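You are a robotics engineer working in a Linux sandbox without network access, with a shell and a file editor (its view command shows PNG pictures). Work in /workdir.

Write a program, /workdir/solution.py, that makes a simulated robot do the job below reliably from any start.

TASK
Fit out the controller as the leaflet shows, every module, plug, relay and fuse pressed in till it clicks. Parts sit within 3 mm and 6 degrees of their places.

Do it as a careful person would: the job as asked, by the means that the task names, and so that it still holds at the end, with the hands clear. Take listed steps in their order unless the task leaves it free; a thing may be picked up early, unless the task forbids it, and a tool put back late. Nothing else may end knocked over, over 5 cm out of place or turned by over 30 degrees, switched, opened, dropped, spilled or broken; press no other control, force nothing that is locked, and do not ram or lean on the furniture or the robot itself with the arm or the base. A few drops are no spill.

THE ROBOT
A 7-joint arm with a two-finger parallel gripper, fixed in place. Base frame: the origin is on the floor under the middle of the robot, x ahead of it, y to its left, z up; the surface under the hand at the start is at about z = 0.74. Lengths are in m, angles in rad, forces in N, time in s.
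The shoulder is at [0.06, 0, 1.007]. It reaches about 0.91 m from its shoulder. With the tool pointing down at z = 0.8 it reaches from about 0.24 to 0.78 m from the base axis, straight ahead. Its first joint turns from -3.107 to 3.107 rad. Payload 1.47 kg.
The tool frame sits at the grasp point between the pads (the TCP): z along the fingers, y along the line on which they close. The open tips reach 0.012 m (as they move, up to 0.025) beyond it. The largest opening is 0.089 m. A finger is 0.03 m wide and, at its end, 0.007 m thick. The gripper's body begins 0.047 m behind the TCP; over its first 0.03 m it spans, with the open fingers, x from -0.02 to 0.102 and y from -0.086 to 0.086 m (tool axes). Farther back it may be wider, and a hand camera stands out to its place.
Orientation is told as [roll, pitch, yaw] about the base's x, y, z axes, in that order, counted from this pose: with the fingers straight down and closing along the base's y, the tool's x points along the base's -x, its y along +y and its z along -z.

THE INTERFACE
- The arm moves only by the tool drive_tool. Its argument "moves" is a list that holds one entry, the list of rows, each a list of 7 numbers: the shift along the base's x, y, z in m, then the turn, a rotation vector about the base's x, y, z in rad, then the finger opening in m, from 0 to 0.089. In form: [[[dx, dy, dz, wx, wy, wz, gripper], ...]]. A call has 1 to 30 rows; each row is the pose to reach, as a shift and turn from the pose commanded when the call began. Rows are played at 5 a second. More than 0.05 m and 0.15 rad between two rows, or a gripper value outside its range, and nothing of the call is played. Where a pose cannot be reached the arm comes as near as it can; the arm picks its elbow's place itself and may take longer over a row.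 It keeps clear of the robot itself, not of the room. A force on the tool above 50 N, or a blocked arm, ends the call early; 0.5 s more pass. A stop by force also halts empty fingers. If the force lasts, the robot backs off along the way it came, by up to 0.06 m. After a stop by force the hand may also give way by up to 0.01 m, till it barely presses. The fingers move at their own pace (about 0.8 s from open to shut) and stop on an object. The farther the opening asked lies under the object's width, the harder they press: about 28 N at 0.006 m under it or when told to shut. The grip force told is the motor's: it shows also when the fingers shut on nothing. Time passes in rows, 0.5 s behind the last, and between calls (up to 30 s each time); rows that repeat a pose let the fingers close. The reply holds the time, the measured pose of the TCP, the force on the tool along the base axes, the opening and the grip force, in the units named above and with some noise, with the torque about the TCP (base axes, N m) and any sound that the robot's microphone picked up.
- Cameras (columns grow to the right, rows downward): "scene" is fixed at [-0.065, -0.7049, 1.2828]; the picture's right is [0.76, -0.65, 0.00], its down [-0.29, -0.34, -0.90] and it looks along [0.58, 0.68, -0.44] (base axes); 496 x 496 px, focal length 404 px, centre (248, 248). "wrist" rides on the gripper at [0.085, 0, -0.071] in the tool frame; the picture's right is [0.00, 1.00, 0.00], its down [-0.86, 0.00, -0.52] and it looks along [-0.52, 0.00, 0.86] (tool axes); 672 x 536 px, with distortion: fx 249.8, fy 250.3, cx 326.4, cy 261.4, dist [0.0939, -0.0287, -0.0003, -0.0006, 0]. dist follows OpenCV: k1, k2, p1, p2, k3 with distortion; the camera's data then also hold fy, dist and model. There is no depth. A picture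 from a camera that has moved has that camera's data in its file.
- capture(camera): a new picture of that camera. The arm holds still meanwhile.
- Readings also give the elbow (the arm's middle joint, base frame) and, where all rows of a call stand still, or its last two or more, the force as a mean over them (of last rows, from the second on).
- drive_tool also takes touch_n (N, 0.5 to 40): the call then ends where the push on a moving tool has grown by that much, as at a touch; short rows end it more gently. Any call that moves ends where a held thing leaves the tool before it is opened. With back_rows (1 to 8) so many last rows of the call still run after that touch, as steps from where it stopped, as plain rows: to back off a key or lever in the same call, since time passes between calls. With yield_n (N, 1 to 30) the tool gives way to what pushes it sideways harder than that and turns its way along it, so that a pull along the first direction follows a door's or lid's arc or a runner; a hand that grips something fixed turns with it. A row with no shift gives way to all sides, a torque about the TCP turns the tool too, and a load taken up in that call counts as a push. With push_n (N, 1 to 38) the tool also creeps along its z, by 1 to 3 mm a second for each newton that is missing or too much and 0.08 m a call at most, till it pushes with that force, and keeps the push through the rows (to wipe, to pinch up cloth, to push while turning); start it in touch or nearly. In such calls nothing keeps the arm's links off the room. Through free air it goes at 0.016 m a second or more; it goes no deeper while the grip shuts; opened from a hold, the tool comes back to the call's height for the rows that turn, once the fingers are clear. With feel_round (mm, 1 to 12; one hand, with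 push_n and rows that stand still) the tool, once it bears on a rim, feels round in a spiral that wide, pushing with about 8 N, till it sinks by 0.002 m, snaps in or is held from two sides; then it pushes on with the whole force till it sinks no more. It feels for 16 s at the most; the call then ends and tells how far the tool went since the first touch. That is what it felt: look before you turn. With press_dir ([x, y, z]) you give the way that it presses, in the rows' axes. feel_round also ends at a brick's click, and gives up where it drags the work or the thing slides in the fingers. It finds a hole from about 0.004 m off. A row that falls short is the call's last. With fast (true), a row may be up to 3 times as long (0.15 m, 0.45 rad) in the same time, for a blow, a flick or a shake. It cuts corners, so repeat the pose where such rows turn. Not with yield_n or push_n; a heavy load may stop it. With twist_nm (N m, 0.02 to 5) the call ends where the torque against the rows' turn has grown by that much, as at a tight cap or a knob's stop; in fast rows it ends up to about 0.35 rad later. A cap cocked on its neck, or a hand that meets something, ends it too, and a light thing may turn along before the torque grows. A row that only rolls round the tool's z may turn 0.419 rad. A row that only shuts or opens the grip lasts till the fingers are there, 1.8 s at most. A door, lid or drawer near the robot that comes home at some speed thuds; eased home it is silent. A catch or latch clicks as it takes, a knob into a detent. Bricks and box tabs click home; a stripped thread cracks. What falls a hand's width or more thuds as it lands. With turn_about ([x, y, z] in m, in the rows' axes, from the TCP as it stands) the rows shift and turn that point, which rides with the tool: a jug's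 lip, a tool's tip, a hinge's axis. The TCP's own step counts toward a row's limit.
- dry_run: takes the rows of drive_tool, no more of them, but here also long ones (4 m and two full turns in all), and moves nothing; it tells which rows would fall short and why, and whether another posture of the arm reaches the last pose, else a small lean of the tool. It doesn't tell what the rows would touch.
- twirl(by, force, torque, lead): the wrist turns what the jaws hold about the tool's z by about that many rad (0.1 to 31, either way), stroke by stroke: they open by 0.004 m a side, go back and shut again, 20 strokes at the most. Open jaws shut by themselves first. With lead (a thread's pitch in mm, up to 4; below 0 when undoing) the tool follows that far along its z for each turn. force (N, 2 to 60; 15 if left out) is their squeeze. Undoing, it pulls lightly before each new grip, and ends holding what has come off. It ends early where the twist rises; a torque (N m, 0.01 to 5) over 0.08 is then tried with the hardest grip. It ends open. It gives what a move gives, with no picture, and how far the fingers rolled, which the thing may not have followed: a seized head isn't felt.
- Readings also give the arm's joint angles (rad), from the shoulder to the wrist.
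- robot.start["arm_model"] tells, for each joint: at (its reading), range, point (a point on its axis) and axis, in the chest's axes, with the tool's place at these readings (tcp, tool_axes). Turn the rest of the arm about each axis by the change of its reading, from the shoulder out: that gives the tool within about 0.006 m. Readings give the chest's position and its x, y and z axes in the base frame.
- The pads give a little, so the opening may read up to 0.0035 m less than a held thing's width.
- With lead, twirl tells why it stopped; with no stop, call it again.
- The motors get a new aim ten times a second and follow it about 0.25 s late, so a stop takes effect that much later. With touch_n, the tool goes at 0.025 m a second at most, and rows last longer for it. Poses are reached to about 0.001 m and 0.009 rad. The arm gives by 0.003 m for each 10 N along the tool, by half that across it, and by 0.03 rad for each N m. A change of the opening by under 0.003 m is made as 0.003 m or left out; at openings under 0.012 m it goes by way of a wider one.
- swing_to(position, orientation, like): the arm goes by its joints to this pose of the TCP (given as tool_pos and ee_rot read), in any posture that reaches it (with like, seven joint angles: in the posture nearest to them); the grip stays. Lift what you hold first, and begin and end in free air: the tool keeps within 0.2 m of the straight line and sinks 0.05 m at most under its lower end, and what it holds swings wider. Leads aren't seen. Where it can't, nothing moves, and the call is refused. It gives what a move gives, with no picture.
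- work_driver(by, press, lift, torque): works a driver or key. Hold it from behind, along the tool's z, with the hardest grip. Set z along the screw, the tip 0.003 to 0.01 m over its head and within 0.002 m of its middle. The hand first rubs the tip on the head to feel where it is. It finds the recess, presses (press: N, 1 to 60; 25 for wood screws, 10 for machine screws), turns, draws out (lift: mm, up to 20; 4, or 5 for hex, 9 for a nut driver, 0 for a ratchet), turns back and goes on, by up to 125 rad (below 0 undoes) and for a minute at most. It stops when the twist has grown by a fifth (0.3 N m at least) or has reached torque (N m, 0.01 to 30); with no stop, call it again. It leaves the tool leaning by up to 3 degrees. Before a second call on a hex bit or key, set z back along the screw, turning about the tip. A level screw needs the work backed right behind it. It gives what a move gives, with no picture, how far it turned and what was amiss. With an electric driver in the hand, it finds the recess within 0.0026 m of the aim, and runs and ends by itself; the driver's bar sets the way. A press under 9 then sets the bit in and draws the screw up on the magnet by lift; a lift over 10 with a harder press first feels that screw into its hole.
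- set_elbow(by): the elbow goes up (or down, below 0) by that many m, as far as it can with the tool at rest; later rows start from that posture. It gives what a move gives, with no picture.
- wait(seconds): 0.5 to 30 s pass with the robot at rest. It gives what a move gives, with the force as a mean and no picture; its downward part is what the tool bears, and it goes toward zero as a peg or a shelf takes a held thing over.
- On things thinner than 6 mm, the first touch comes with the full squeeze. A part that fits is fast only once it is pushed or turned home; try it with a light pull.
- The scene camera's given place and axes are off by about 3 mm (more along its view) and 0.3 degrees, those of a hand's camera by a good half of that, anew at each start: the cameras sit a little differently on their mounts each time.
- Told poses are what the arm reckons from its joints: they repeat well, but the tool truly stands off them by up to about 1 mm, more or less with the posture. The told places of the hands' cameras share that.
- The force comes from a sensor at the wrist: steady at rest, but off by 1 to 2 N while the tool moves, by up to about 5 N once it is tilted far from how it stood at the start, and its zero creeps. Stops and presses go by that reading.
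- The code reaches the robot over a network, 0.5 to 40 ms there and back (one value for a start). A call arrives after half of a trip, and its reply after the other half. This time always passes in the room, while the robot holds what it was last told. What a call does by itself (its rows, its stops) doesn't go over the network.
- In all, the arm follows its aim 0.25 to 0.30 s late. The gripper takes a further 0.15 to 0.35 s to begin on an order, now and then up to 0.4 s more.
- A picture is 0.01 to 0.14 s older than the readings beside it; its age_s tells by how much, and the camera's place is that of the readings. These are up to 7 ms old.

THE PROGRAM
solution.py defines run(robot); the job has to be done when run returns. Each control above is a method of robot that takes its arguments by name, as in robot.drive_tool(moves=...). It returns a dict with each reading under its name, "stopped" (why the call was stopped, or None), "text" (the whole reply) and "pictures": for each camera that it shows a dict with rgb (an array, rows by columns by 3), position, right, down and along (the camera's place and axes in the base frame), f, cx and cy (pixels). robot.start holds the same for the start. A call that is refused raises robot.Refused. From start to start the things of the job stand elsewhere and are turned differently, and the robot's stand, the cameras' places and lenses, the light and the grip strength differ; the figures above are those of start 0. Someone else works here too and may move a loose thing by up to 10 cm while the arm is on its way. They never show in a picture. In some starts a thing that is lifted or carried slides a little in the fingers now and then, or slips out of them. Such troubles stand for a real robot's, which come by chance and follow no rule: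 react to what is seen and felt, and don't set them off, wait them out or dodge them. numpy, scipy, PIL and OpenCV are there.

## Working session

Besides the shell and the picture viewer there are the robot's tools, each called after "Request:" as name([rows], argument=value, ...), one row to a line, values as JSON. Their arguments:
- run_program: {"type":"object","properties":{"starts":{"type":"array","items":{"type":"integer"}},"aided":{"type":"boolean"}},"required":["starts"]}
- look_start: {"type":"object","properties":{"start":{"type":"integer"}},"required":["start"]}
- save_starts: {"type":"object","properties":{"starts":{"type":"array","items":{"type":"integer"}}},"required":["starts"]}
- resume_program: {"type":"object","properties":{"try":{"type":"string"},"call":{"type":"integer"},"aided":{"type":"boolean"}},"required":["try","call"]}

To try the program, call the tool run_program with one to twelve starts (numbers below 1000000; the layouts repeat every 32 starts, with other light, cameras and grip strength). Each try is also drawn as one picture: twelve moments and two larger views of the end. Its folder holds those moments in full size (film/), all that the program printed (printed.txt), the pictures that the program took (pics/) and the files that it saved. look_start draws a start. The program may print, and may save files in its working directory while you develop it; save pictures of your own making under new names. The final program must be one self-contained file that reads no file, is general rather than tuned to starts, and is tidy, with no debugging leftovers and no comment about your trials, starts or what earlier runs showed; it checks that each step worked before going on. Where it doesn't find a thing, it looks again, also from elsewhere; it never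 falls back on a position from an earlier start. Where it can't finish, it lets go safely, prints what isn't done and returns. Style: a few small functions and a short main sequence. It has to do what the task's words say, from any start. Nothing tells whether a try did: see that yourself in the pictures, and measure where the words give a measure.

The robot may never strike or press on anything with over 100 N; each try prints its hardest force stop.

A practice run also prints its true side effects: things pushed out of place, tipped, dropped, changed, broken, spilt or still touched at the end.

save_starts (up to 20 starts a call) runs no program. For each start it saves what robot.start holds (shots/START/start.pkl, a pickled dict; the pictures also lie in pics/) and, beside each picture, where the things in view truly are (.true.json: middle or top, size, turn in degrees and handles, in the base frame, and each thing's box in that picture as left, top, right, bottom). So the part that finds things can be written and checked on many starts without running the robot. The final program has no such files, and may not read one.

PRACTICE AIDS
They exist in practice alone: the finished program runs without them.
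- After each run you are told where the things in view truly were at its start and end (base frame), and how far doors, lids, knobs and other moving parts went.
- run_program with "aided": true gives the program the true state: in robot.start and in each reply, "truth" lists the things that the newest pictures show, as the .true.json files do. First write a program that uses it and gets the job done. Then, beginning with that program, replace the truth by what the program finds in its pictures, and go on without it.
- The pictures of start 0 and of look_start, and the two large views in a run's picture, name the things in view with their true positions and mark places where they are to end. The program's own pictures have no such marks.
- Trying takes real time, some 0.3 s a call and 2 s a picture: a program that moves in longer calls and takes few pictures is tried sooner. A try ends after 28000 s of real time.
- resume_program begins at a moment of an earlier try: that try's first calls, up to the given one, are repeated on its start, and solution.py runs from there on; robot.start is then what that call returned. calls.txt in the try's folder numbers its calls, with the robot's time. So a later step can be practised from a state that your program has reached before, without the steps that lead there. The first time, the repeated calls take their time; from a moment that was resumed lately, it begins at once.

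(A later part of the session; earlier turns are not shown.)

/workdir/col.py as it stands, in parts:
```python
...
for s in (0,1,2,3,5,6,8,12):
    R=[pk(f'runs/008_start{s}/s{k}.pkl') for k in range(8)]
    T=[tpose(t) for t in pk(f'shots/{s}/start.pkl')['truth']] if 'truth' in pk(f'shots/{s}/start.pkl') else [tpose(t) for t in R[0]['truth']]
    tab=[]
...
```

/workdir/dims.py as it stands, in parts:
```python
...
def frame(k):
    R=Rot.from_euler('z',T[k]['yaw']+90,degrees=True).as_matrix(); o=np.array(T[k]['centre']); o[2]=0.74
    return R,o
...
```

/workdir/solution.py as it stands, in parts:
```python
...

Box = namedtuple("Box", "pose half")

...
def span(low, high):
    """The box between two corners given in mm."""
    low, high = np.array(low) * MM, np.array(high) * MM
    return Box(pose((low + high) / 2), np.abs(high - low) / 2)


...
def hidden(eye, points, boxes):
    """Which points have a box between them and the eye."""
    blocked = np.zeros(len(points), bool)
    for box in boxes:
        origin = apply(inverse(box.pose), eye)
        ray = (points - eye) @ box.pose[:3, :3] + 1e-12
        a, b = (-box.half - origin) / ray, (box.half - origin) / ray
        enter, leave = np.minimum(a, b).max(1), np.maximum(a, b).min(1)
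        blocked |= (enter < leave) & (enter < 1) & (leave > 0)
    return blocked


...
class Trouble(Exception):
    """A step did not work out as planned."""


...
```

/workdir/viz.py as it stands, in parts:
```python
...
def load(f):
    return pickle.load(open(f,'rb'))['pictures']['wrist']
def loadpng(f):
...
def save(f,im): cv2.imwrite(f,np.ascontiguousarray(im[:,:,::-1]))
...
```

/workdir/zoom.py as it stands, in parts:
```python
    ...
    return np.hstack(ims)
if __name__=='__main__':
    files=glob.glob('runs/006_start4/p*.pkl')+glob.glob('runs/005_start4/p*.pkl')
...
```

View /workdir/v/a.png

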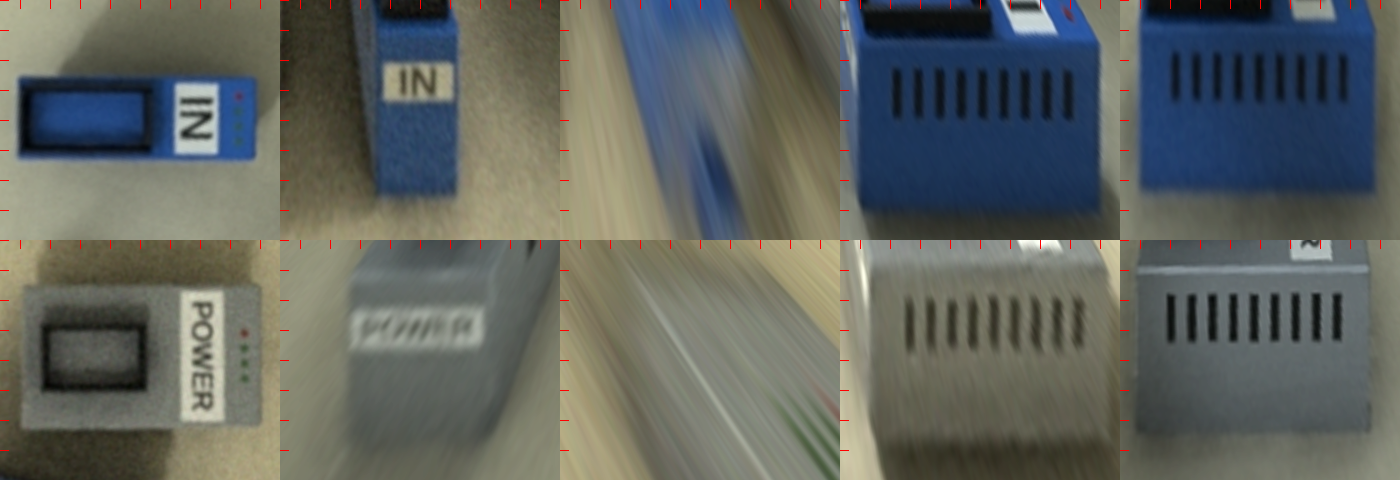

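```bash
cd /workdir && cat > src/10_model.py <<'E'
"""Fit out the controller: modules, supply plug and key, terminal plugs, relays and fuses.

The wrist camera finds the board, the leaflet and the loose parts. Each part is then picked,
measured in the hand and pushed home until it snaps. A part that has been moved or has slipped
is looked for again, and is set down in a better way first if it cannot go in as it lies.
"""
import itertools
from collections import namedtuple
from functools import cached_property

import cv2
import numpy as np
from scipy import ndimage
from scipy.optimize import least_squares
from scipy.spatial.transform import Rotation

MM = 0.001
TABLE = 0.74
UP = np.array([0.0, 0.0, 1.0])
RANDOM = np.random.default_rng(0)


class Trouble(Exception):
    """A step did not work out as planned."""


# ---------------------------------------------------------------- geometry
# A pose is a 4 x 4 matrix. Most of these functions also take stacks of poses.

Box = namedtuple("Box", "pose half")
inverse = np.linalg.inv


def pose(position=(0, 0, 0), axes=np.eye(3)):
    matrix = np.zeros(np.broadcast_shapes(np.shape(position)[:-1], np.shape(axes)[:-2]) + (4, 4))
    matrix[..., :3, :3], matrix[..., :3, 3], matrix[..., 3, 3] = axes, position, 1
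    return matrix


def turn(vector):
    return Rotation.from_rotvec(vector).as_matrix()


def turn_between(start, end):
    return Rotation.from_matrix(end[..., :3, :3] @ start[:3, :3].T).as_rotvec()


def apart(first, second):
    """The distance and the angle between two poses."""
    return np.linalg.norm(first[:3, 3] - second[:3, 3]), np.linalg.norm(turn_between(first, second))


def apply(frame, points):
    return points @ np.swapaxes(frame[..., :3, :3], -1, -2) + frame[..., None, :3, 3]


def raised(frame, height):
    return pose(UP * height) @ frame


def unit(vectors):
    return vectors / (np.linalg.norm(vectors, axis=-1, keepdims=True) + 1e-12)


def heading(vectors):
    return np.arctan2(vectors[..., 1], vectors[..., 0])


def wrapped(angle):
    return (angle + np.pi) % (2 * np.pi) - np.pi


def grid(*ticks):
    return np.stack(np.meshgrid(*ticks, indexing="ij"), -1).reshape(-1, len(ticks))


def span(low, high):
    """The box between two corners given in mm."""
    low, high = np.array(low) * MM, np.array(high) * MM
    return Box(pose((low + high) / 2), np.abs(high - low) / 2)


def collar(x, y, length, width, foot, top):
    """The four walls of a socket for a part of that length and width, all in mm."""
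    a, b, wall = length / 2 + 0.4, width / 2 + 0.4, 2.9
    return [box for s in (-1, 1) for box in (
        span((x + s * a, y - b - wall, foot), (x + s * (a + wall), y + b + wall, top)),
        span((x - a - wall, y + s * b, foot), (x + a + wall, y + s * (b + wall), top)))]


def placed(frame, boxes):
    return [Box(frame @ box.pose, box.half) for box in boxes]


def outside(points, box):
    """How far points lie outside a box."""
    local = (points - box.pose[:3, 3]) @ box.pose[:3, :3]
    return np.linalg.norm(np.maximum(np.abs(local) - box.half, 0), axis=-1)


def separation(poses, halves, box):
    """The widest gap between each of some boxes and another, over the separating axes."""
    local = inverse(box.pose) @ poses
    own = np.swapaxes(local[:, :3, :3], 1, 2)
    other = np.broadcast_to(np.eye(3), own.shape)
    crossed = np.cross(own[:, :, None], other[:, None]).reshape(-1, 9, 3)
    axes = np.concatenate([own, other, unit(crossed)], 1)
    extent = np.abs(axes) @ box.half + (np.abs(axes @ local[:, :3, :3]) * halves[:, None]).sum(-1)
    return (np.abs(axes @ local[:, :3, 3:])[..., 0] - extent).max(1)


def clearance(frames, riding, fixed, limit=0.02):
    """For each frame, how far the boxes that ride on it stay from the fixed ones, up to a limit."""
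    poses = frames[:, None] @ np.array([box.pose for box in riding])
    halves = np.array([box.half for box in riding])
    centres, radii = poses[..., :3, 3], np.linalg.norm(halves, axis=1)
    middle = centres.mean((0, 1))
    extent = (np.linalg.norm(centres - middle, axis=-1) + radii).max()
    least = np.full(len(frames), limit)
    for box in fixed:
        if outside(middle, box) < extent + limit:
            at, which = np.nonzero((outside(centres, box) - radii < least[:, None]) & (least[:, None] > 0))
            if len(at):
                np.minimum.at(least, at, separation(poses[at, which], halves[which], box))
    return least


def hidden(eye, points, boxes):
    """Which points have a box between them and the eye."""
    rays, blocked = unit(points - eye), np.zeros(len(points), bool)
    for box in boxes:
        towards = box.pose[:3, 3] - eye
        cone = towards @ towards - box.half @ box.half
        near = np.flatnonzero(rays @ towards > (np.sqrt(cone) if cone > 0 else -np.inf))
        origin, way = -towards @ box.pose[:3, :3], (points[near] - eye) @ box.pose[:3, :3] + 1e-12
        a, b = (-box.half - origin) / way, (box.half - origin) / way
        enter, leave = np.minimum(a, b).max(1), np.maximum(a, b).min(1)
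        blocked[near[(enter < leave) & (enter < 1) & (leave > 0)]] = True
    return blocked


E
cat > src/15_kit.py <<'E'
# ---------------------------------------------------------------- the kit and the leaflet's steps
# A part's frame is at its middle, x towards the board's rear and z up. The board's frame is on the
# table under the middle of the module row. Measures are given in mm; a seat is where a foot goes.

class Kind:
    """One sort of part: its body, what stands out from it and the marks on its faces."""

    def __init__(self, name, colour, size, depth, seats, extras=(), marks=()):
        self.name, self.colour, self.size, self.depth = name, colour, np.array(size) * MM, depth * MM
        self.seats = [pose(np.array(seat) * MM + UP * self.size[2] / 2) for seat in seats]
        self.body, self.extras, self.marks = Box(pose(), self.size / 2), list(extras), list(marks)
        self.bulk = [self.body] + self.extras
        self.keyed = bool(extras)

    @cached_property
    def grips(self):
        return [grip_table(self, axis) for axis in range(3)]

    @cached_property
    def skin(self):
        return skin_points(self)

    @cached_property
    def outline(self):
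        return edge_points(self)


def module(name, colour, width, y, socket):
    side = width / 2
    walls = collar(-16, 0, *socket, 28, 35)
    marks = [("white", span((13, 2.5 - side, 28), (27, side - 2.5, 28.5))),
             ("white", span((-40.5, 2.5 - side, 3), (-40, side - 2.5, 17))),
             ("black", span((-19.3 - socket[0] / 2, -3.3 - socket[1] / 2, 28),
                            (-12.7 + socket[0] / 2, 3.3 + socket[1] / 2, 35)))]
    marks += [(None, span((x - 1, -side - 0.1, 3), (x + 1, side + 0.1, 19))) for x in range(-28, 29, 7)]
    return Kind(name, colour, (80, width, 56), 10, [(0, y, 16)], walls + [span((40, -4, -28), (43, 4, -4))], marks)


def plug(name, colour, length, y):
    poles = np.linspace(4 - length / 2, length / 2 - 4, round(length / 7)) * 0.92
    marks = [(None, span((x - 2, -2, 13), (x + 2, 2, 13.2))) for x in poles]
    marks += [(None, span((x - 2, -8.1, 2), (x + 2, 8.1, 7))) for x in poles]
    return Kind(name, colour, (length, 16, 26), 7, [(-16, y, 72)], marks=marks)


def fuse(name, colour, y):
    return Kind(name, colour, (28, 14, 28), 8, [(-105, y, 18)], marks=[(None, span((-8, -4, 14), (8, 4, 14.2)))])


KEY = Kind("memory key", "purple", (22, 14, 26), 7, [(-16, 68, 72)],
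           marks=[(None, span((x - 0.6, -7.7, -3), (x + 0.6, 7.7, 13.5))) for x in (-6, 0, 6)])
RELAY = Kind("relay", "amber", (28, 22, 36), 8, [(-105, y, 18) for y in (152, 106, 60, 14, -32)],
             marks=[("white", span((-14, -11, 16), (14, 11, 18.2))), ("black", span((-14, -11, -18.2), (14, 11, -13))),
                    ("orange", span((-5, -4, 18), (5, 4, 19)))])
MODULES = [module("power module", "grey", 48, 136, (28, 16)), module("processor module", "black", 40, 68, (22, 14)),
           module("input module", "blue", 28, 10, (36, 16)), module("output module", "red", 28, -42, (36, 16)),
           module("analogue module", "yellow", 28, -94, (36, 16)), module("bus module", "green", 28, -146, (36, 16))]
PLUGS = [plug("supply plug", "orange", 28, 136), KEY, plug("blue plug", "blue", 36, 10), plug("red plug", "red", 36, -42),
         plug("yellow plug", "yellow", 36, -94), plug("green plug", "green", 36, -146)]
FUSES = [fuse("1 A fuse", "brown", -80), fuse("2 A fuse", "pink", -119), fuse("4 A fuse", "teal", -158)]
ORDER = MODULES + PLUGS + [RELAY] + FUSES

SOCKETS = [(seat[:3, 3] / MM - UP * kind.size[2] / MM / 2, kind.size / MM)
           for kind in MODULES + [RELAY] + FUSES for seat in kind.seats]
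BOARD = [span((-140, -183, 0), (58, 183, 3)), span((-62, -170, 0), (46, 170, 16))]
BOARD += [wall for (x, y, _), size in SOCKETS for wall in collar(x, y, *size[:2], 3, 26)]
CONTACTS = [(foot + np.outer(np.arange(count) * 4 - 2 * count + 1, (1, 0, 0))) * MM
            for foot, size in SOCKETS for count in [13 if size[0] > 50 else 4]]
SHEET = Box(pose((0.075, 0, 0.130), turn((0, np.pi / 6, 0))), np.array([0.002, 0.210, 0.150]))
LEAFLET = [SHEET, span((40, -210, 0), (160, 210, 70)), span((85, -210, 0), (160, 210, 150))]
ROOM = [span((200, -900, 600), (1200, 900, TABLE / MM)), span((200, 620, 700), (1200, 900, 1500)),
        span((1050, -900, 700), (1200, 900, 1500))]


E
cat > src/20_arm.py <<'E'
# ---------------------------------------------------------------- the hand and the arm

OPEN = 0.089
LEVEL = np.diag([-1.0, 1.0, -1.0])
CAMERA = np.array([0.085, 0.0, -0.071])
SHOULDER = np.array([0.06, 0.0, 1.007])
REACH = 0.638


def attitude(yaw, pitch):
    """Tool axes with the camera ahead along yaw and the fingers leaning ahead by pitch."""
    return Rotation.from_euler("ZY", [yaw, -pitch]).as_matrix() @ np.diag([1.0, -1.0, -1.0])


def tip_length(gap):
    """How far the fingertips reach beyond the TCP; they swing on links."""
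    return np.sqrt(0.055 ** 2 - (gap / 2 - 0.009) ** 2) - 0.030


def finger_boxes(gap):
    y, tip = gap / 2 / MM, tip_length(gap) / MM
    pieces = [(15.5, 7, tip - 42, tip), (9.5, 13.5, tip - 45, tip - 12),
              (16, 18, tip - 58, tip - 40), (12, 32, tip - 72, tip - 55)]
    return [span((-x, side * y, top), (x, side * (y + thick), end))
            for x, thick, top, end in pieces for side in (-1, 1)]


def palm_boxes(gap):
    y = gap / 2 / MM + 44
    return [span((-8, -y, -85), (8, y, -52)), span((-22, -52, -80), (22, 52, -47)),
            span((-38, -52, -160), (38, 52, -80))]


def hand_boxes(gap):
    return finger_boxes(gap) + palm_boxes(gap) + [
        span((-61, -25, -120), (-30, 25, -69)), span((-48, -48, -290), (48, 48, -160)),
        span((72, -20, -102), (116, 20, -57)), span((35, -11, -128), (83, 11, -82))]


def stretch(tools):
    """The distance from the shoulder to the wrist; the arm is straight at 0.649."""
    flange = tools[..., :3, 3] - 0.247 * tools[..., :3, 2] - SHOULDER
    along = (flange * tools[..., :3, 2]).sum(-1)
    return np.hypot(along, np.sqrt((flange ** 2).sum(-1) - along ** 2) - 0.076)


def twist(tools):
    """How far the hand is turned from having its camera on the far side."""
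    bearing = heading(tools[..., :3, 3] - 0.247 * tools[..., :3, 2] - SHOULDER)
    return wrapped(bearing - heading(tools[..., :3, 1]) - np.pi / 2)


class Kinematics:
    """The arm's joints, as told at the start."""

    def __init__(self, start):
        model, chest = start["arm_model"], np.array(start["chest position"])
        self.at, self.range = np.array(model["at"]), np.array(model["range"])
        self.points, self.axes = np.array(model["point"]) + chest, unit(np.array(model["axis"]))
        self.tool = pose(np.array(model["tcp"]) + chest,
                         Rotation.from_matrix(np.transpose(model["tool_axes"])).as_matrix())

    def forward(self, joints):
        """The tool's pose and its Jacobian."""
        spins = turn(self.axes * (joints - self.at)[:, None])
        links = pose(self.points - (spins @ self.points[..., None])[..., 0], spins)
        frames = np.array(list(itertools.accumulate(links, np.matmul)))
        tool = frames[-1] @ self.tool
        axes = (frames[:, :3, :3] @ self.axes[..., None])[..., 0]
        levers = tool[:3, 3] - apply(frames, self.points[:, None])[:, 0]
        return tool, np.vstack([np.cross(axes, levers).T, axes.T])

    def solve(self, goal):
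        """Joints for a tool pose with the elbow up and the forearm little twisted, or None."""
        if stretch(goal) > REACH + 0.005:
            return None
        bearing = heading(goal[:3, 3] - 0.247 * goal[:3, 2] - SHOULDER)
        joints, ease = np.array([bearing, 0.2, 0, 1.6, 0, 1.2, twist(goal)]), np.array([1, 1, 0.3, 1, 0.6, 1, 1])
        for _ in range(60):
            tool, jacobian = self.forward(joints)
            error = np.r_[goal[:3, 3] - tool[:3, 3], turn_between(tool, goal)]
            if np.abs(error).max() < 3e-4:
                inside = (joints > self.range[:, 0] + 0.15) & (joints < self.range[:, 1] - 0.15)
                return joints if inside.all() else None
            jacobian = jacobian * ease
            step = ease * (jacobian.T @ np.linalg.solve(jacobian @ jacobian.T + 1e-4 * np.eye(6), error))
            joints = joints + step * min(1, 0.3 / np.abs(step).max())
        return None

    def sweep(self, first, last):
        """The tool's poses along a swing between two sets of joints."""
        count = int(np.abs(last - first)[:6].max() / 0.025 + abs(last - first)[6] / 0.1) + 2
        return np.array([self.forward(joints)[0] for joints in np.linspace(first, last, count)])


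class Arm:
    """Moves the tool to poses of the base frame and keeps the newest readings."""

    def __init__(self, robot):
        self.robot, self.kinematics = robot, Kinematics(robot.start)
        self.opening = min(OPEN, robot.start["finger_gap"])
        self.note(robot.start)
        self.aim = self.tool

    def note(self, reply):
        self.tool = pose(reply["tool_pos"], Rotation.from_euler("xyz", reply["ee_rot"]).as_matrix() @ LEVEL)
        self.joints, self.force = np.array(reply["joint angles"]), np.array(reply["force"])
        self.gap, self.stopped = reply["finger_gap"], reply["stopped"]
        self.snapped = any(line.startswith("heard") and ("snap" in line or "click" in line)
                           for line in reply["text"].splitlines())

    def play(self, rows, **options):
        rows = [[float(value) for value in row] + [self.opening] for row in rows]
        self.note(self.robot.drive_tool(moves=[rows], **options))

    def settle(self, goal):
        distance, angle = apart(self.tool, goal)
        arrived = distance < 0.003 and angle < 0.03 and not self.stopped
        self.aim = goal if arrived else self.tool
        return arrived

    def drive(self, goal, **options):
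        """Go straight to a pose; tell whether the tool got there."""
        way = np.r_[goal[:3, 3] - self.tool[:3, 3], turn_between(self.aim, goal)]
        count = int(max(np.linalg.norm(way[:3]) / 0.03, np.linalg.norm(way[3:]) / 0.12)) + 1
        self.play([way * k / count for k in range(1, count + 1)] + [way], **options)
        return self.settle(goal)

    def swing(self, goal, joints):
        """Go to a pose by the joints; tell whether the tool got there."""
        angles = Rotation.from_matrix(goal[:3, :3] @ LEVEL).as_euler("xyz")
        try:
            self.note(self.robot.swing_to(position=goal[:3, 3].tolist(), orientation=angles.tolist(),
                                          like=joints.tolist()))
        except self.robot.Refused:
            return False
        return self.settle(goal)

    def set_fingers(self, opening):
        self.opening = float(np.clip(opening, 0, OPEN))
        self.play([np.zeros(6)])


E
cat > src/40_plan.py <<'E'
# ---------------------------------------------------------------- planning

Grips = namedtuple("Grips", "tools costs offsets")
Move = namedtuple("Move", "grip axis goal")
PLAY = 0.0045
FACES = [turn(np.array(vector) * np.pi / 2) for vector in
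         [(0, 0, 0), (1, 0, 0), (-1, 0, 0), (0, 1, 0), (0, -1, 0), (2, 0, 0)]]


def gripping_boxes(width):
    """The room that the hand needs to open round a part of that width and to shut on it."""
    return hand_boxes(min(OPEN, width + 2 * PLAY)) + finger_boxes(width)[:2]


def grip_table(kind, axis):
    """Tool poses, in the part's frame, that hold it firmly with the fingers closing along an axis."""
    width = kind.size[axis]
    side, angle, deep, across = grid((-1, 1), np.arange(72) * np.pi / 36,
                                     np.arange(-12, 9, 2) * MM, np.arange(-24, 25, 4) * MM).T
    closing = np.outer(side, np.eye(3)[axis])
    along = np.outer(np.cos(angle), np.eye(3)[axis - 1]) + np.outer(np.sin(angle), np.eye(3)[axis - 2])
    axes = np.stack([np.cross(closing, along), closing, along], -1)
    tools = pose(along * (deep - tip_length(width))[:, None] + axes[..., 0] * across[:, None], axes)
    pad = apply(tools, grid(np.arange(-13.5, 14, 3), [0], -np.arange(1.5, 36, 3)) * MM + UP * tip_length(width))
    touching = (np.abs(pad) < kind.size / 2 - 0.5 * MM).all(-1)
    area = touching.sum(1) * 9.0
    middle = (pad * touching[..., None]).sum(1) / np.maximum(touching.sum(1), 1)[:, None]
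    offsets = np.linalg.norm(middle[:, :2], axis=1)
    costs = -np.log(area + 1) + 60 * offsets + 15 * np.abs(across) + 0.8 * (axis != 1)
    keep = np.flatnonzero((area > 110) & (np.linalg.norm(middle, axis=1) < 0.028))
    keep = keep[clearance(tools[keep], palm_boxes(width), kind.bulk, 0.008) > 0.007]
    if kind.extras:
        keep = keep[clearance(tools[keep], finger_boxes(width + 2 * PLAY), kind.extras, 0.005) > 0.0035]
    return Grips(tools[keep], costs[keep], offsets[keep])


def usable_grips(kind, axis, places, pushing):
    """The grips along an axis that the arm can reach at all places, and their costs."""
    grips, costs, offsets = kind.grips[axis]
    keep = np.flatnonzero(offsets < (0.003 if pushing else 1))
    for place in places:
        keep = keep[grips[keep, :3, 2] @ place[2, :3] < -0.42]
    grips, costs = grips[keep], costs[keep]
    for place in places:
        tools = place @ grips
        far = np.maximum(stretch(tools), stretch(raised(tools, 0.06)))
        costs = costs + 1.5 * (1 + tools[:, 2, 2]) + 0.15 * twist(tools) ** 2 + 15 * np.maximum(far - 0.62, 0)
        costs[(far > REACH) | (np.abs(twist(tools)) > 2.8)] = np.inf
    order = np.argsort(costs)[:np.isfinite(costs).sum()]
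    return grips[order], costs[order]


def best_grip(kind, start, goal, obstacles, kinematics, pushing=False):
    """The best move that takes a part from one pose to another in a single hold, or None."""
    found = []
    for axis in range(3):
        if max(abs(start[2, axis]), abs(goal[2, axis])) > 0.65:
            continue
        grips, costs = usable_grips(kind, axis, (start, goal), pushing)
        hand = gripping_boxes(kind.size[axis])
        for first in range(0, len(grips), 400):
            batch, cost = grips[first:first + 400], costs[first:first + 400]
            for place, height in itertools.product((start, goal), (0, 0.02, 0.045)):
                room = clearance(raised(place @ batch, height), hand, obstacles, 0.005) if len(batch) else cost
                batch, cost = batch[room > 0.0015], (cost + (height == 0) * 200 * (0.005 - room))[room > 0.0015]
            solved = (k for k in np.argsort(cost)[:6]
                      if all(kinematics.solve(place @ batch[k]) is not None for place in (start, goal)))
            best = next(solved, None)
            if best is not None:
                found.append((cost[best], Move(batch[best], axis, goal)))
                break
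    return min(found, key=lambda entry: entry[0])[1] if found else None


def resting(kind, spots, axes):
    """Poses of a part that lies on the table at those spots with those axes."""
    corners = np.vstack([apply(box.pose, grid(*np.outer(box.half, (-1, 1)))) for box in kind.bulk])
    frames = pose(spots, axes)
    frames[..., 2, 3] = TABLE - (axes[..., 2, :] @ corners.T).min(-1)
    return frames


def turns_needed(frame):
    """How many quarter turns would stand a part upright."""
    return int(round(np.arccos(np.clip(frame[2, 2], -1, 1)) / (np.pi / 2)))


def free_spots(obstacles):
    """A few places on the table with the most room around them, well within reach."""
    spots = grid(np.arange(0.38, 0.63, 0.02), np.arange(-0.46, 0.47, 0.02), [TABLE + 0.02])
    room = np.min([outside(spots, box) for box in obstacles if box is not ROOM[0]], 0)
    worth = np.minimum(room, 0.12) - 0.2 * np.abs(np.linalg.norm(spots[:, :2], axis=1) - 0.54)
    worth += RANDOM.uniform(0, 0.01, len(spots))
    chosen = []
    for _ in range(4):
        chosen.append(spots[worth.argmax()])
        worth[np.linalg.norm(spots - chosen[-1], axis=1) < 0.12] = -1
    return chosen


def plan_move(kind, start, seat, obstacles, kinematics):
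    """The first move of the shortest series that brings a part to its seat, or None."""
    def first_move(frame, spare):
        if not spare:
            return best_grip(kind, frame, seat, obstacles, kinematics, True) if frame[2, 2] > 0.6 else None
        for k, rest in enumerate(rests):
            if turns_needed(rest) < spare and rest[2, :3] @ frame[2, :3] > -0.5:
                move = best_grip(kind, frame, rest, obstacles, kinematics)
                if move and (k, spare) not in leads_on:
                    leads_on[k, spare] = bool(first_move(rest, spare - 1))
                if move and leads_on[k, spare]:
                    return move
        return None

    move, leads_on = first_move(start, 0), {}
    if move:
        return move
    yaws = sorted(np.arange(-5, 7) * np.pi / 6, key=abs)
    rests = [resting(kind, spot, turn(UP * (heading(spot) + yaw)) @ face)
             for face in FACES for yaw in yaws for spot in free_spots(obstacles)]
    rests = [rest for rest in rests if clearance(raised(rest, 0.02)[None], kind.bulk, obstacles)[0] > 0.015]
    return next(filter(None, (first_move(start, spare) for spare in (1, 2, 3))), None)


def plan_route(arm, goal, riding, obstacles, least_drop=0.0):
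    """A lift, swings and a drop that lead to a pose: (lifted pose, [(pose, joints), ...]) or None."""
    kinematics, margin = arm.kinematics, 0.012
    heights = (0, 0.02, 0.04, 0.06, 0.085, 0.11, 0.15, 0.2)

    def free_above(frame, least):
        poses = [raised(frame, least + height) for height in heights]
        room = clearance(np.array(poses), riding, obstacles)
        return [(pose_, kinematics.solve(pose_)) for pose_, free in zip(poses, room) if free > margin + 0.002]

    def clear(first, last):
        return clearance(kinematics.sweep(first, last), riding, obstacles, margin + MM).min() > margin

    starts = [(p, arm.joints + joints - kinematics.solve(arm.tool)) if kinematics.solve(arm.tool) is not None
              else (p, joints) for p, joints in free_above(arm.tool, 0) if joints is not None]
    ends = [(p, joints) for p, joints in free_above(goal, least_drop) if joints is not None]
    pairs = sorted(itertools.product(starts, ends), key=lambda pair: pair[0][0][2, 3] + pair[1][0][2, 3])
    for (lifted, first), end in pairs[:20]:
        if clear(first, end[1]):
            return lifted, [end]
    for (lifted, first), end in pairs:
        for radius in (0.55, 0.42):
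            bearing = (heading(lifted[:3, 3]) + heading(goal[:3, 3])) / 2
            height = max(lifted[2, 3], end[0][2, 3], TABLE + 0.17)
            via = pose((radius * np.cos(bearing), radius * np.sin(bearing), height), attitude(bearing, 0.15))
            joints = kinematics.solve(via)
            if joints is not None and clear(first, joints) and clear(joints, end[1]):
                return lifted, [(via, joints), end]
    return None


E
cat > dev.py <<'E'
import pickle, glob, sys, time, json, os
for f in sorted(glob.glob('/workdir/src/[1-5]*.py')): exec(compile(open(f).read(),f,'exec'))
np.set_printoptions(precision=2,suppress=True,linewidth=200)
NAMES={'grey power module':'power module','orange supply plug':'supply plug','black processor module':'processor module','purple memory key':'memory key','blue input module':'input module','blue terminal plug':'blue plug','red output module':'output module','red terminal plug':'red plug','yellow analogue module':'analogue module','yellow terminal plug':'yellow plug','green bus module':'bus module','green terminal plug':'green plug','plug-in relay':'relay'}
KIND={k.name:k for k in ORDER}
def tpose(t):
    kind=KIND[NAMES[t['name']]]
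    R=turn(UP*np.radians(t['yaw']+90)); p=np.array(t['centre']); p[2]=t['foot_top_z'][0]+kind.size[2]/2
    if kind.keyed: p=p-R[:,0]*0.0015
    return kind,pose(p,R)
def pk(f): return pickle.load(open(f,'rb'))
def truth0(s): return [tpose(t) for t in json.load(open(f'/workdir/shots/{s}/pics/000_scene.true.json'))['things']]
E
cat > tplan.py <<'E'
from dev import *
board=pose((0.6445,-0.02,TABLE))
t=time.time(); print([[len(g.tools) for g in k.grips] for k in ORDER[:8]+ORDER[-2:]],time.time()-t)
for s in range(16):
    kin=Kinematics(pk(f'shots/{s}/start.pkl')); T=truth0(s); out=[]; t=time.time(); n=0
    T.sort(key=lambda e:ORDER.index(e[0]))
    for i,(k,P) in enumerate(T):
        obs=ROOM+placed(board,BOARD)+[b for j,(k2,Q) in enumerate(T) if j!=i for b in placed(Q,k2.bulk)]
        seat=board@k.seats[n if k is RELAY else 0]; n+=k is RELAY
        m=plan_move(k,P,seat,obs,kin)
        if m is None: out.append(f'{k.name}:NONE')
        else:
            tool=P@m.grip; tip=(m.grip@np.r_[0,0,tip_length(k.size[m.axis]),1])[:3]*1000
            if s==0 or m.goal is not seat or m.axis!=1 or abs(twist(tool))>1.7: out.append(f"{k.name}:{'' if m.goal is seat else 'RESTAGE'} ax{m.axis} lean{np.degrees(np.arccos(-tool[2,2])):.0f} tw{twist(tool):.1f} tip{tip[0]:.0f},{tip[2]:.0f}")
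        T[i]=(k,seat)
    print(s,len(T),f'{time.time()-t:.1f}s',out)
E
python tplan.py
```

```text
[[8928, 18670, 2014], [8418, 18674, 3674], [6142, 18674, 750], [6142, 18674, 750], [6142, 18674, 750], [6142, 18674, 750], [6680, 10854, 7250], [5876, 8770, 4900], [6378, 11694, 6378], [6378, 11694, 6378]] 8.300370693206787
0 16 4.0s ['power module: ax1 lean30 tw0.5 tip7,-5', 'processor module: ax1 lean0 tw-0.4 tip-0,-8', 'input module: ax1 lean0 tw0.5 tip-0,-8', 'output module: ax1 lean30 tw-0.5 tip6,6', 'analogue module: ax1 lean15 tw-0.1 tip5,-3', 'bus module: ax1 lean15 tw0.0 tip5,-3', 'supply plug: ax1 lean0 tw-0.4 tip0,0', 'memory key: ax1 lean0 tw0.6 tip-4,-2', 'blue plug: ax1 lean0 tw0.9 tip-0,-2', 'red plug: ax1 leannan tw-0.5 tip-0,-2', 'yellow plug: ax1 lean0 tw-0.5 tip-0,-2', 'green plug: ax1 lean0 tw0.2 tip-0,-2', 'relay: ax1 lean5 tw0.6 tip-0,-4', 'relay: ax1 lean5 tw-1.3 tip-0,-4', 'relay: ax1 lean5 tw0.7 tip-0,-4', 'relay: ax1 lean5 tw-1.1 tip-0,-4']
1 16 2.0s []
2 16 2.3s []
3 16 2.1s []
4 16 2.1s ['output module: ax0 lean30 tw0.6 tip0,2', 'analogue module: ax0 lean30 tw0.6 tip0,4']
5 16 2.0s ['output module: ax0 lean40 tw0.4 tip0,8']
6 16 2.0s []
7 16 2.1s []
8 16 2.1s ['output module: ax0 lean40 tw0.4 tip0,8']
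9 16 2.0s []
10 16 1.9s ['output module: ax0 lean15 tw0.3 tip0,-1']
11 16 1.9s []
12 16 2.2s ['output module: ax0 lean20 tw0.6 tip0,-1']
13 16 2.1s []
14 16 2.1s []
15 16 2.0s ['output module: ax0 lean25 tw0.5 tip0,2']/workdir/tplan.py:14: RuntimeWarning: invalid value encountered in arccos
  if s==0 or m.goal is not seat or m.axis!=1 or abs(twist(tool))>1.7: out.append(f"{k.name}:{'' if m.goal is seat else 'RESTAGE'} ax{m.axis} lean{np.degrees(np.arccos(-tool[2,2])):.0f} tw{twist(tool):.1f} tip{tip[0]:.0f},{tip[2]:.0f}")
```

```bash
cd /workdir && python - <<'E'
import re
s=open('src/20_arm.py').read()
s=s.replace("span((72, -20, -102), (116, 20, -57)), span((35, -11, -128), (83, 11, -82))]","span((72, -20, -102), (116, 20, -57)), span((72, -20, -60), (103, 20, -47)),\n        span((35, -11, -128), (83, 11, -82))]")
open('src/20_arm.py','w').write(s)
E
cat > src/30_vision.py <<'E'
# ---------------------------------------------------------------- pictures

TABLE_TINT = np.array([1.045, 1.0, 0.9], np.float32)
HUES = {"red": (0, 11, 0.35), "orange": (22, 9, 0.45), "brown": (20, 12, 0.3), "yellow": (49, 9, 0.42),
        "green": (128, 28, 0.3), "teal": (180, 15, 0.3), "blue": (215, 15, 0.35), "purple": (270, 22, 0.3),
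        "pink": (333, 15, 0.25)}


def ramp(values, low, high):
    return np.clip((values - low) / (high - low), 0, 1)


def blur(image, sigma):
    return cv2.GaussianBlur(image, (0, 0), sigma)


def sample(image, pixels):
    """The image's values at pixel positions, 0 outside it."""
    flat = pixels.reshape(-1, 2).astype(np.float32)
    padded = np.resize(flat, (len(flat) // 1024 + 1, 1024, 2))
    values = cv2.remap(image, padded, None, cv2.INTER_LINEAR)
    return values.reshape((-1,) + image.shape[2:])[:len(flat)].reshape(pixels.shape[:-1] + image.shape[2:])


class Eye:
    """The wrist camera: how it sits on its mount, and the table's colour in its pictures."""

    def __init__(self, picture):
        self.lens = np.array([[picture["f"], 0, picture["cx"]], [0, picture["fy"], picture["cy"]], [0, 0, 1]])
        self.distortion, self.shape = np.array(picture["dist"], float), picture["rgb"].shape[:2]
        self.coarse = grid(np.arange(0.5, self.shape[0], 2), np.arange(0.5, self.shape[1], 2))[:, ::-1]
        plane = cv2.undistortPoints(self.coarse[:, None].copy(), self.lens, self.distortion)[:, 0]
        self.rays = unit(np.c_[plane, np.ones(len(plane))])
        self.mount, self.table = pose(), None

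    def project(self, points):
        """Pixels of points given in the camera's frame."""
        depth = np.maximum(points[..., 2], 1e-3)
        x, y = points[..., 0] / depth, points[..., 1] / depth
        k1, k2, p1, p2, k3 = self.distortion
        r2 = np.minimum(x * x + y * y, 3.0)
        gain = 1 + r2 * (k1 + r2 * (k2 + r2 * k3)) + 2 * (p1 * y + p2 * x) * (r2 < 3)
        return np.stack([self.lens[0, 0] * (x * gain + p2 * r2) + self.lens[0, 2],
                         self.lens[1, 1] * (y * gain + p1 * r2) + self.lens[1, 2]], -1)

    def spread(self, coarse):
        """A picture-sized map from values on the coarse rays."""
        return cv2.resize(coarse.astype(np.float32).reshape(self.shape[0] // 2, -1), self.shape[::-1])


class View:
    """One picture, with the maps that are drawn from it."""

    def __init__(self, eye, picture, tool, gap):
        self.eye, self.image, self.colours = eye, picture["rgb"].astype(np.float32), {}
        axes = Rotation.from_matrix(np.transpose([picture["right"], picture["down"], picture["along"]]))
        self.told = pose(picture["position"], axes.as_matrix())
        self.hand = placed(tool, finger_boxes(gap) + palm_boxes(gap))

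    @property
    def camera(self):
        return self.told @ self.eye.mount

    def project(self, points):
        return self.eye.project(apply(inverse(self.camera), points))

    def covered(self, boxes, margin=0.002):
        """The pixels on which any of these boxes show."""
        far = apply(self.camera, self.eye.rays)
        return self.eye.spread(hidden(self.camera[:3, 3], far, [Box(b.pose, b.half + margin) for b in boxes]))

    @cached_property
    def open(self):
        """The pixels that the hand leaves free."""
        return 1 - self.covered(self.hand)

    @cached_property
    def on_table(self):
        rays = self.eye.rays @ self.camera[:3, :3].T
        hits = self.camera[:3, 3] + rays * (TABLE - self.camera[2, 3]) / np.minimum(rays[:, 2:], -1e-3)
        return self.eye.spread((np.abs(hits[:, 0] - 0.64) < 0.36) & (np.abs(hits[:, 1] + 0.01) < 0.61))

    @cached_property
    def tones(self):
        """Hue, saturation, brightness against the table nearby, and how much bluer than the table."""
        image = blur(self.image, 0.8) / self.eye.table
        logs = np.log(image + 0.04)
        blueness = logs[..., 2] - (logs[..., 0] + logs[..., 1]) / 2
        bare = (np.abs(blueness) < 0.06) * (np.abs(logs[..., 0] - logs[..., 1]) < 0.05) * self.open * self.on_table
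        total, count = (blur(cv2.resize(m, None, fx=1 / 8, fy=1 / 8, interpolation=cv2.INTER_AREA), 6)
                        for m in (bare * image[..., 1], bare))
        light = cv2.resize((total + 0.008) / (count + 0.01), self.eye.shape[::-1])
        hue, saturation, value = cv2.split(cv2.cvtColor(image * TABLE_TINT, cv2.COLOR_RGB2HSV))
        return hue, saturation, value / light, blueness

    def colour(self, name):
        """For each pixel, from -1 to 1, how surely it has that colour."""
        if name not in self.colours:
            self.colours[name] = (colour_evidence(name, *self.tones) * self.open).astype(np.float32)
        return self.colours[name]

    @cached_property
    def slopes(self):
        """The picture's structure tensor, scaled so that faint and strong edges weigh much alike."""
        image = blur(np.sqrt(self.image + 4), 0.7)
        dx, dy = (cv2.Sobel(image, cv2.CV_32F, *order, scale=1 / 8) for order in ((1, 0), (0, 1)))
        tensor = np.stack([(dx * dx).sum(-1), 2 * (dx * dy).sum(-1), (dy * dy).sum(-1)], -1)
        strength = np.sqrt(tensor[..., 0] + tensor[..., 2])
        peak = blur(cv2.dilate(strength, np.ones((5, 5))), 1.2)
        return tensor / (peak + 3 * np.median(strength))[..., None] ** 2


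def colour_evidence(name, hue, saturation, value, blueness):
    neutral = ramp(blueness, 0.04, 0.09) * ramp(saturation, 0.3, 0.2)
    if name == "white":
        return neutral * ramp(value, 0.6, 0.9) - np.maximum(1 - neutral, ramp(value, 0.6, 0.4))
    if name == "grey":
        return neutral * ramp(value, 1.1, 0.9) - np.maximum(ramp(saturation, 0.25, 0.4), ramp(value, 0.7, 0.9) * (1 - neutral))
    if name == "black":
        return 2 * ramp(value, 0.6, 0.35) * ramp(saturation * value, 0.16, 0.09) - 1
    if name == "amber":
        tinted = ramp(saturation, 0.25, 0.4) * ramp(np.abs(hue - 38), 28, 18)
        return 0.5 * np.maximum(tinted, 0.5 * ramp(value, 0.7, 0.4)) - 0.5 * ramp(value, 0.75, 0.95) * (1 - tinted)
    middle, width, least = HUES[name]
    match = ramp(np.abs((hue - middle + 180) % 360 - 180), width + 3, width - 3) * ramp(saturation, least - 0.08, least + 0.08)
    if name in ("orange", "brown"):
        match = match * (ramp(value, 0.3, 0.6) if name == "orange" else ramp(value, 1.1, 0.8))
    return (2 * match - 1) * ramp(value, 0.08, 0.2)


E
cat > col2.py <<'E'
from dev import *
import viz
def mkview(eye,r):
    c=r['pictures']['wrist']; tool=r['tool'] if 'tool' in r else pose(r['p'],r['R'])
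    return View(eye,c,tool,r.get('gap',0.089))
def setup(s):
    r=pk(f'runs/008_start{s}/o.pkl'); eye=Eye(r['pictures']['wrist']); v=mkview(eye,r)
    eye.table=np.median(v.image[v.open*v.on_table>0.99],0); return eye
if __name__=='__main__':
    ims=[]
    COL=dict(red=(255,0,0),orange=(255,140,0),brown=(120,60,0),yellow=(255,255,0),green=(0,200,0),teal=(0,220,220),blue=(0,0,255),purple=(140,0,255),pink=(255,100,200),white=(255,255,255),grey=(150,150,170),black=(0,0,0),amber=(200,170,90))
    for s,k in [(0,1),(3,2),(12,6)]:
        eye=setup(s); v=mkview(eye,pk(f'runs/008_start{s}/s{k}.pkl')); print(eye.table)
        E=np.stack([v.colour(n) for n in COL]); lab=np.array(list(COL.values()),np.uint8)[E.argmax(0)]; lab[E.max(0)<0.2]=(60,90,60)
        im=v.image*(0.6+0.4*v.on_table)[...,None]+(1-v.open)[...,None]*np.array([60,0,0])
        e=np.sqrt(v.slopes[...,0]+v.slopes[...,2])*255
        ims.append(np.hstack([np.clip(im,0,255).astype(np.uint8),lab,np.clip(e,0,255).astype(np.uint8)[...,None].repeat(3,2)]))
    viz.save('v/a.png',cv2.resize(np.vstack(ims),None,fx=0.85,fy=0.85,interpolation=cv2.INTER_AREA))
E
python col2.py
```

```text
[92. 92. 81.]
[122. 123. 105.]
[116. 119. 101.]
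```

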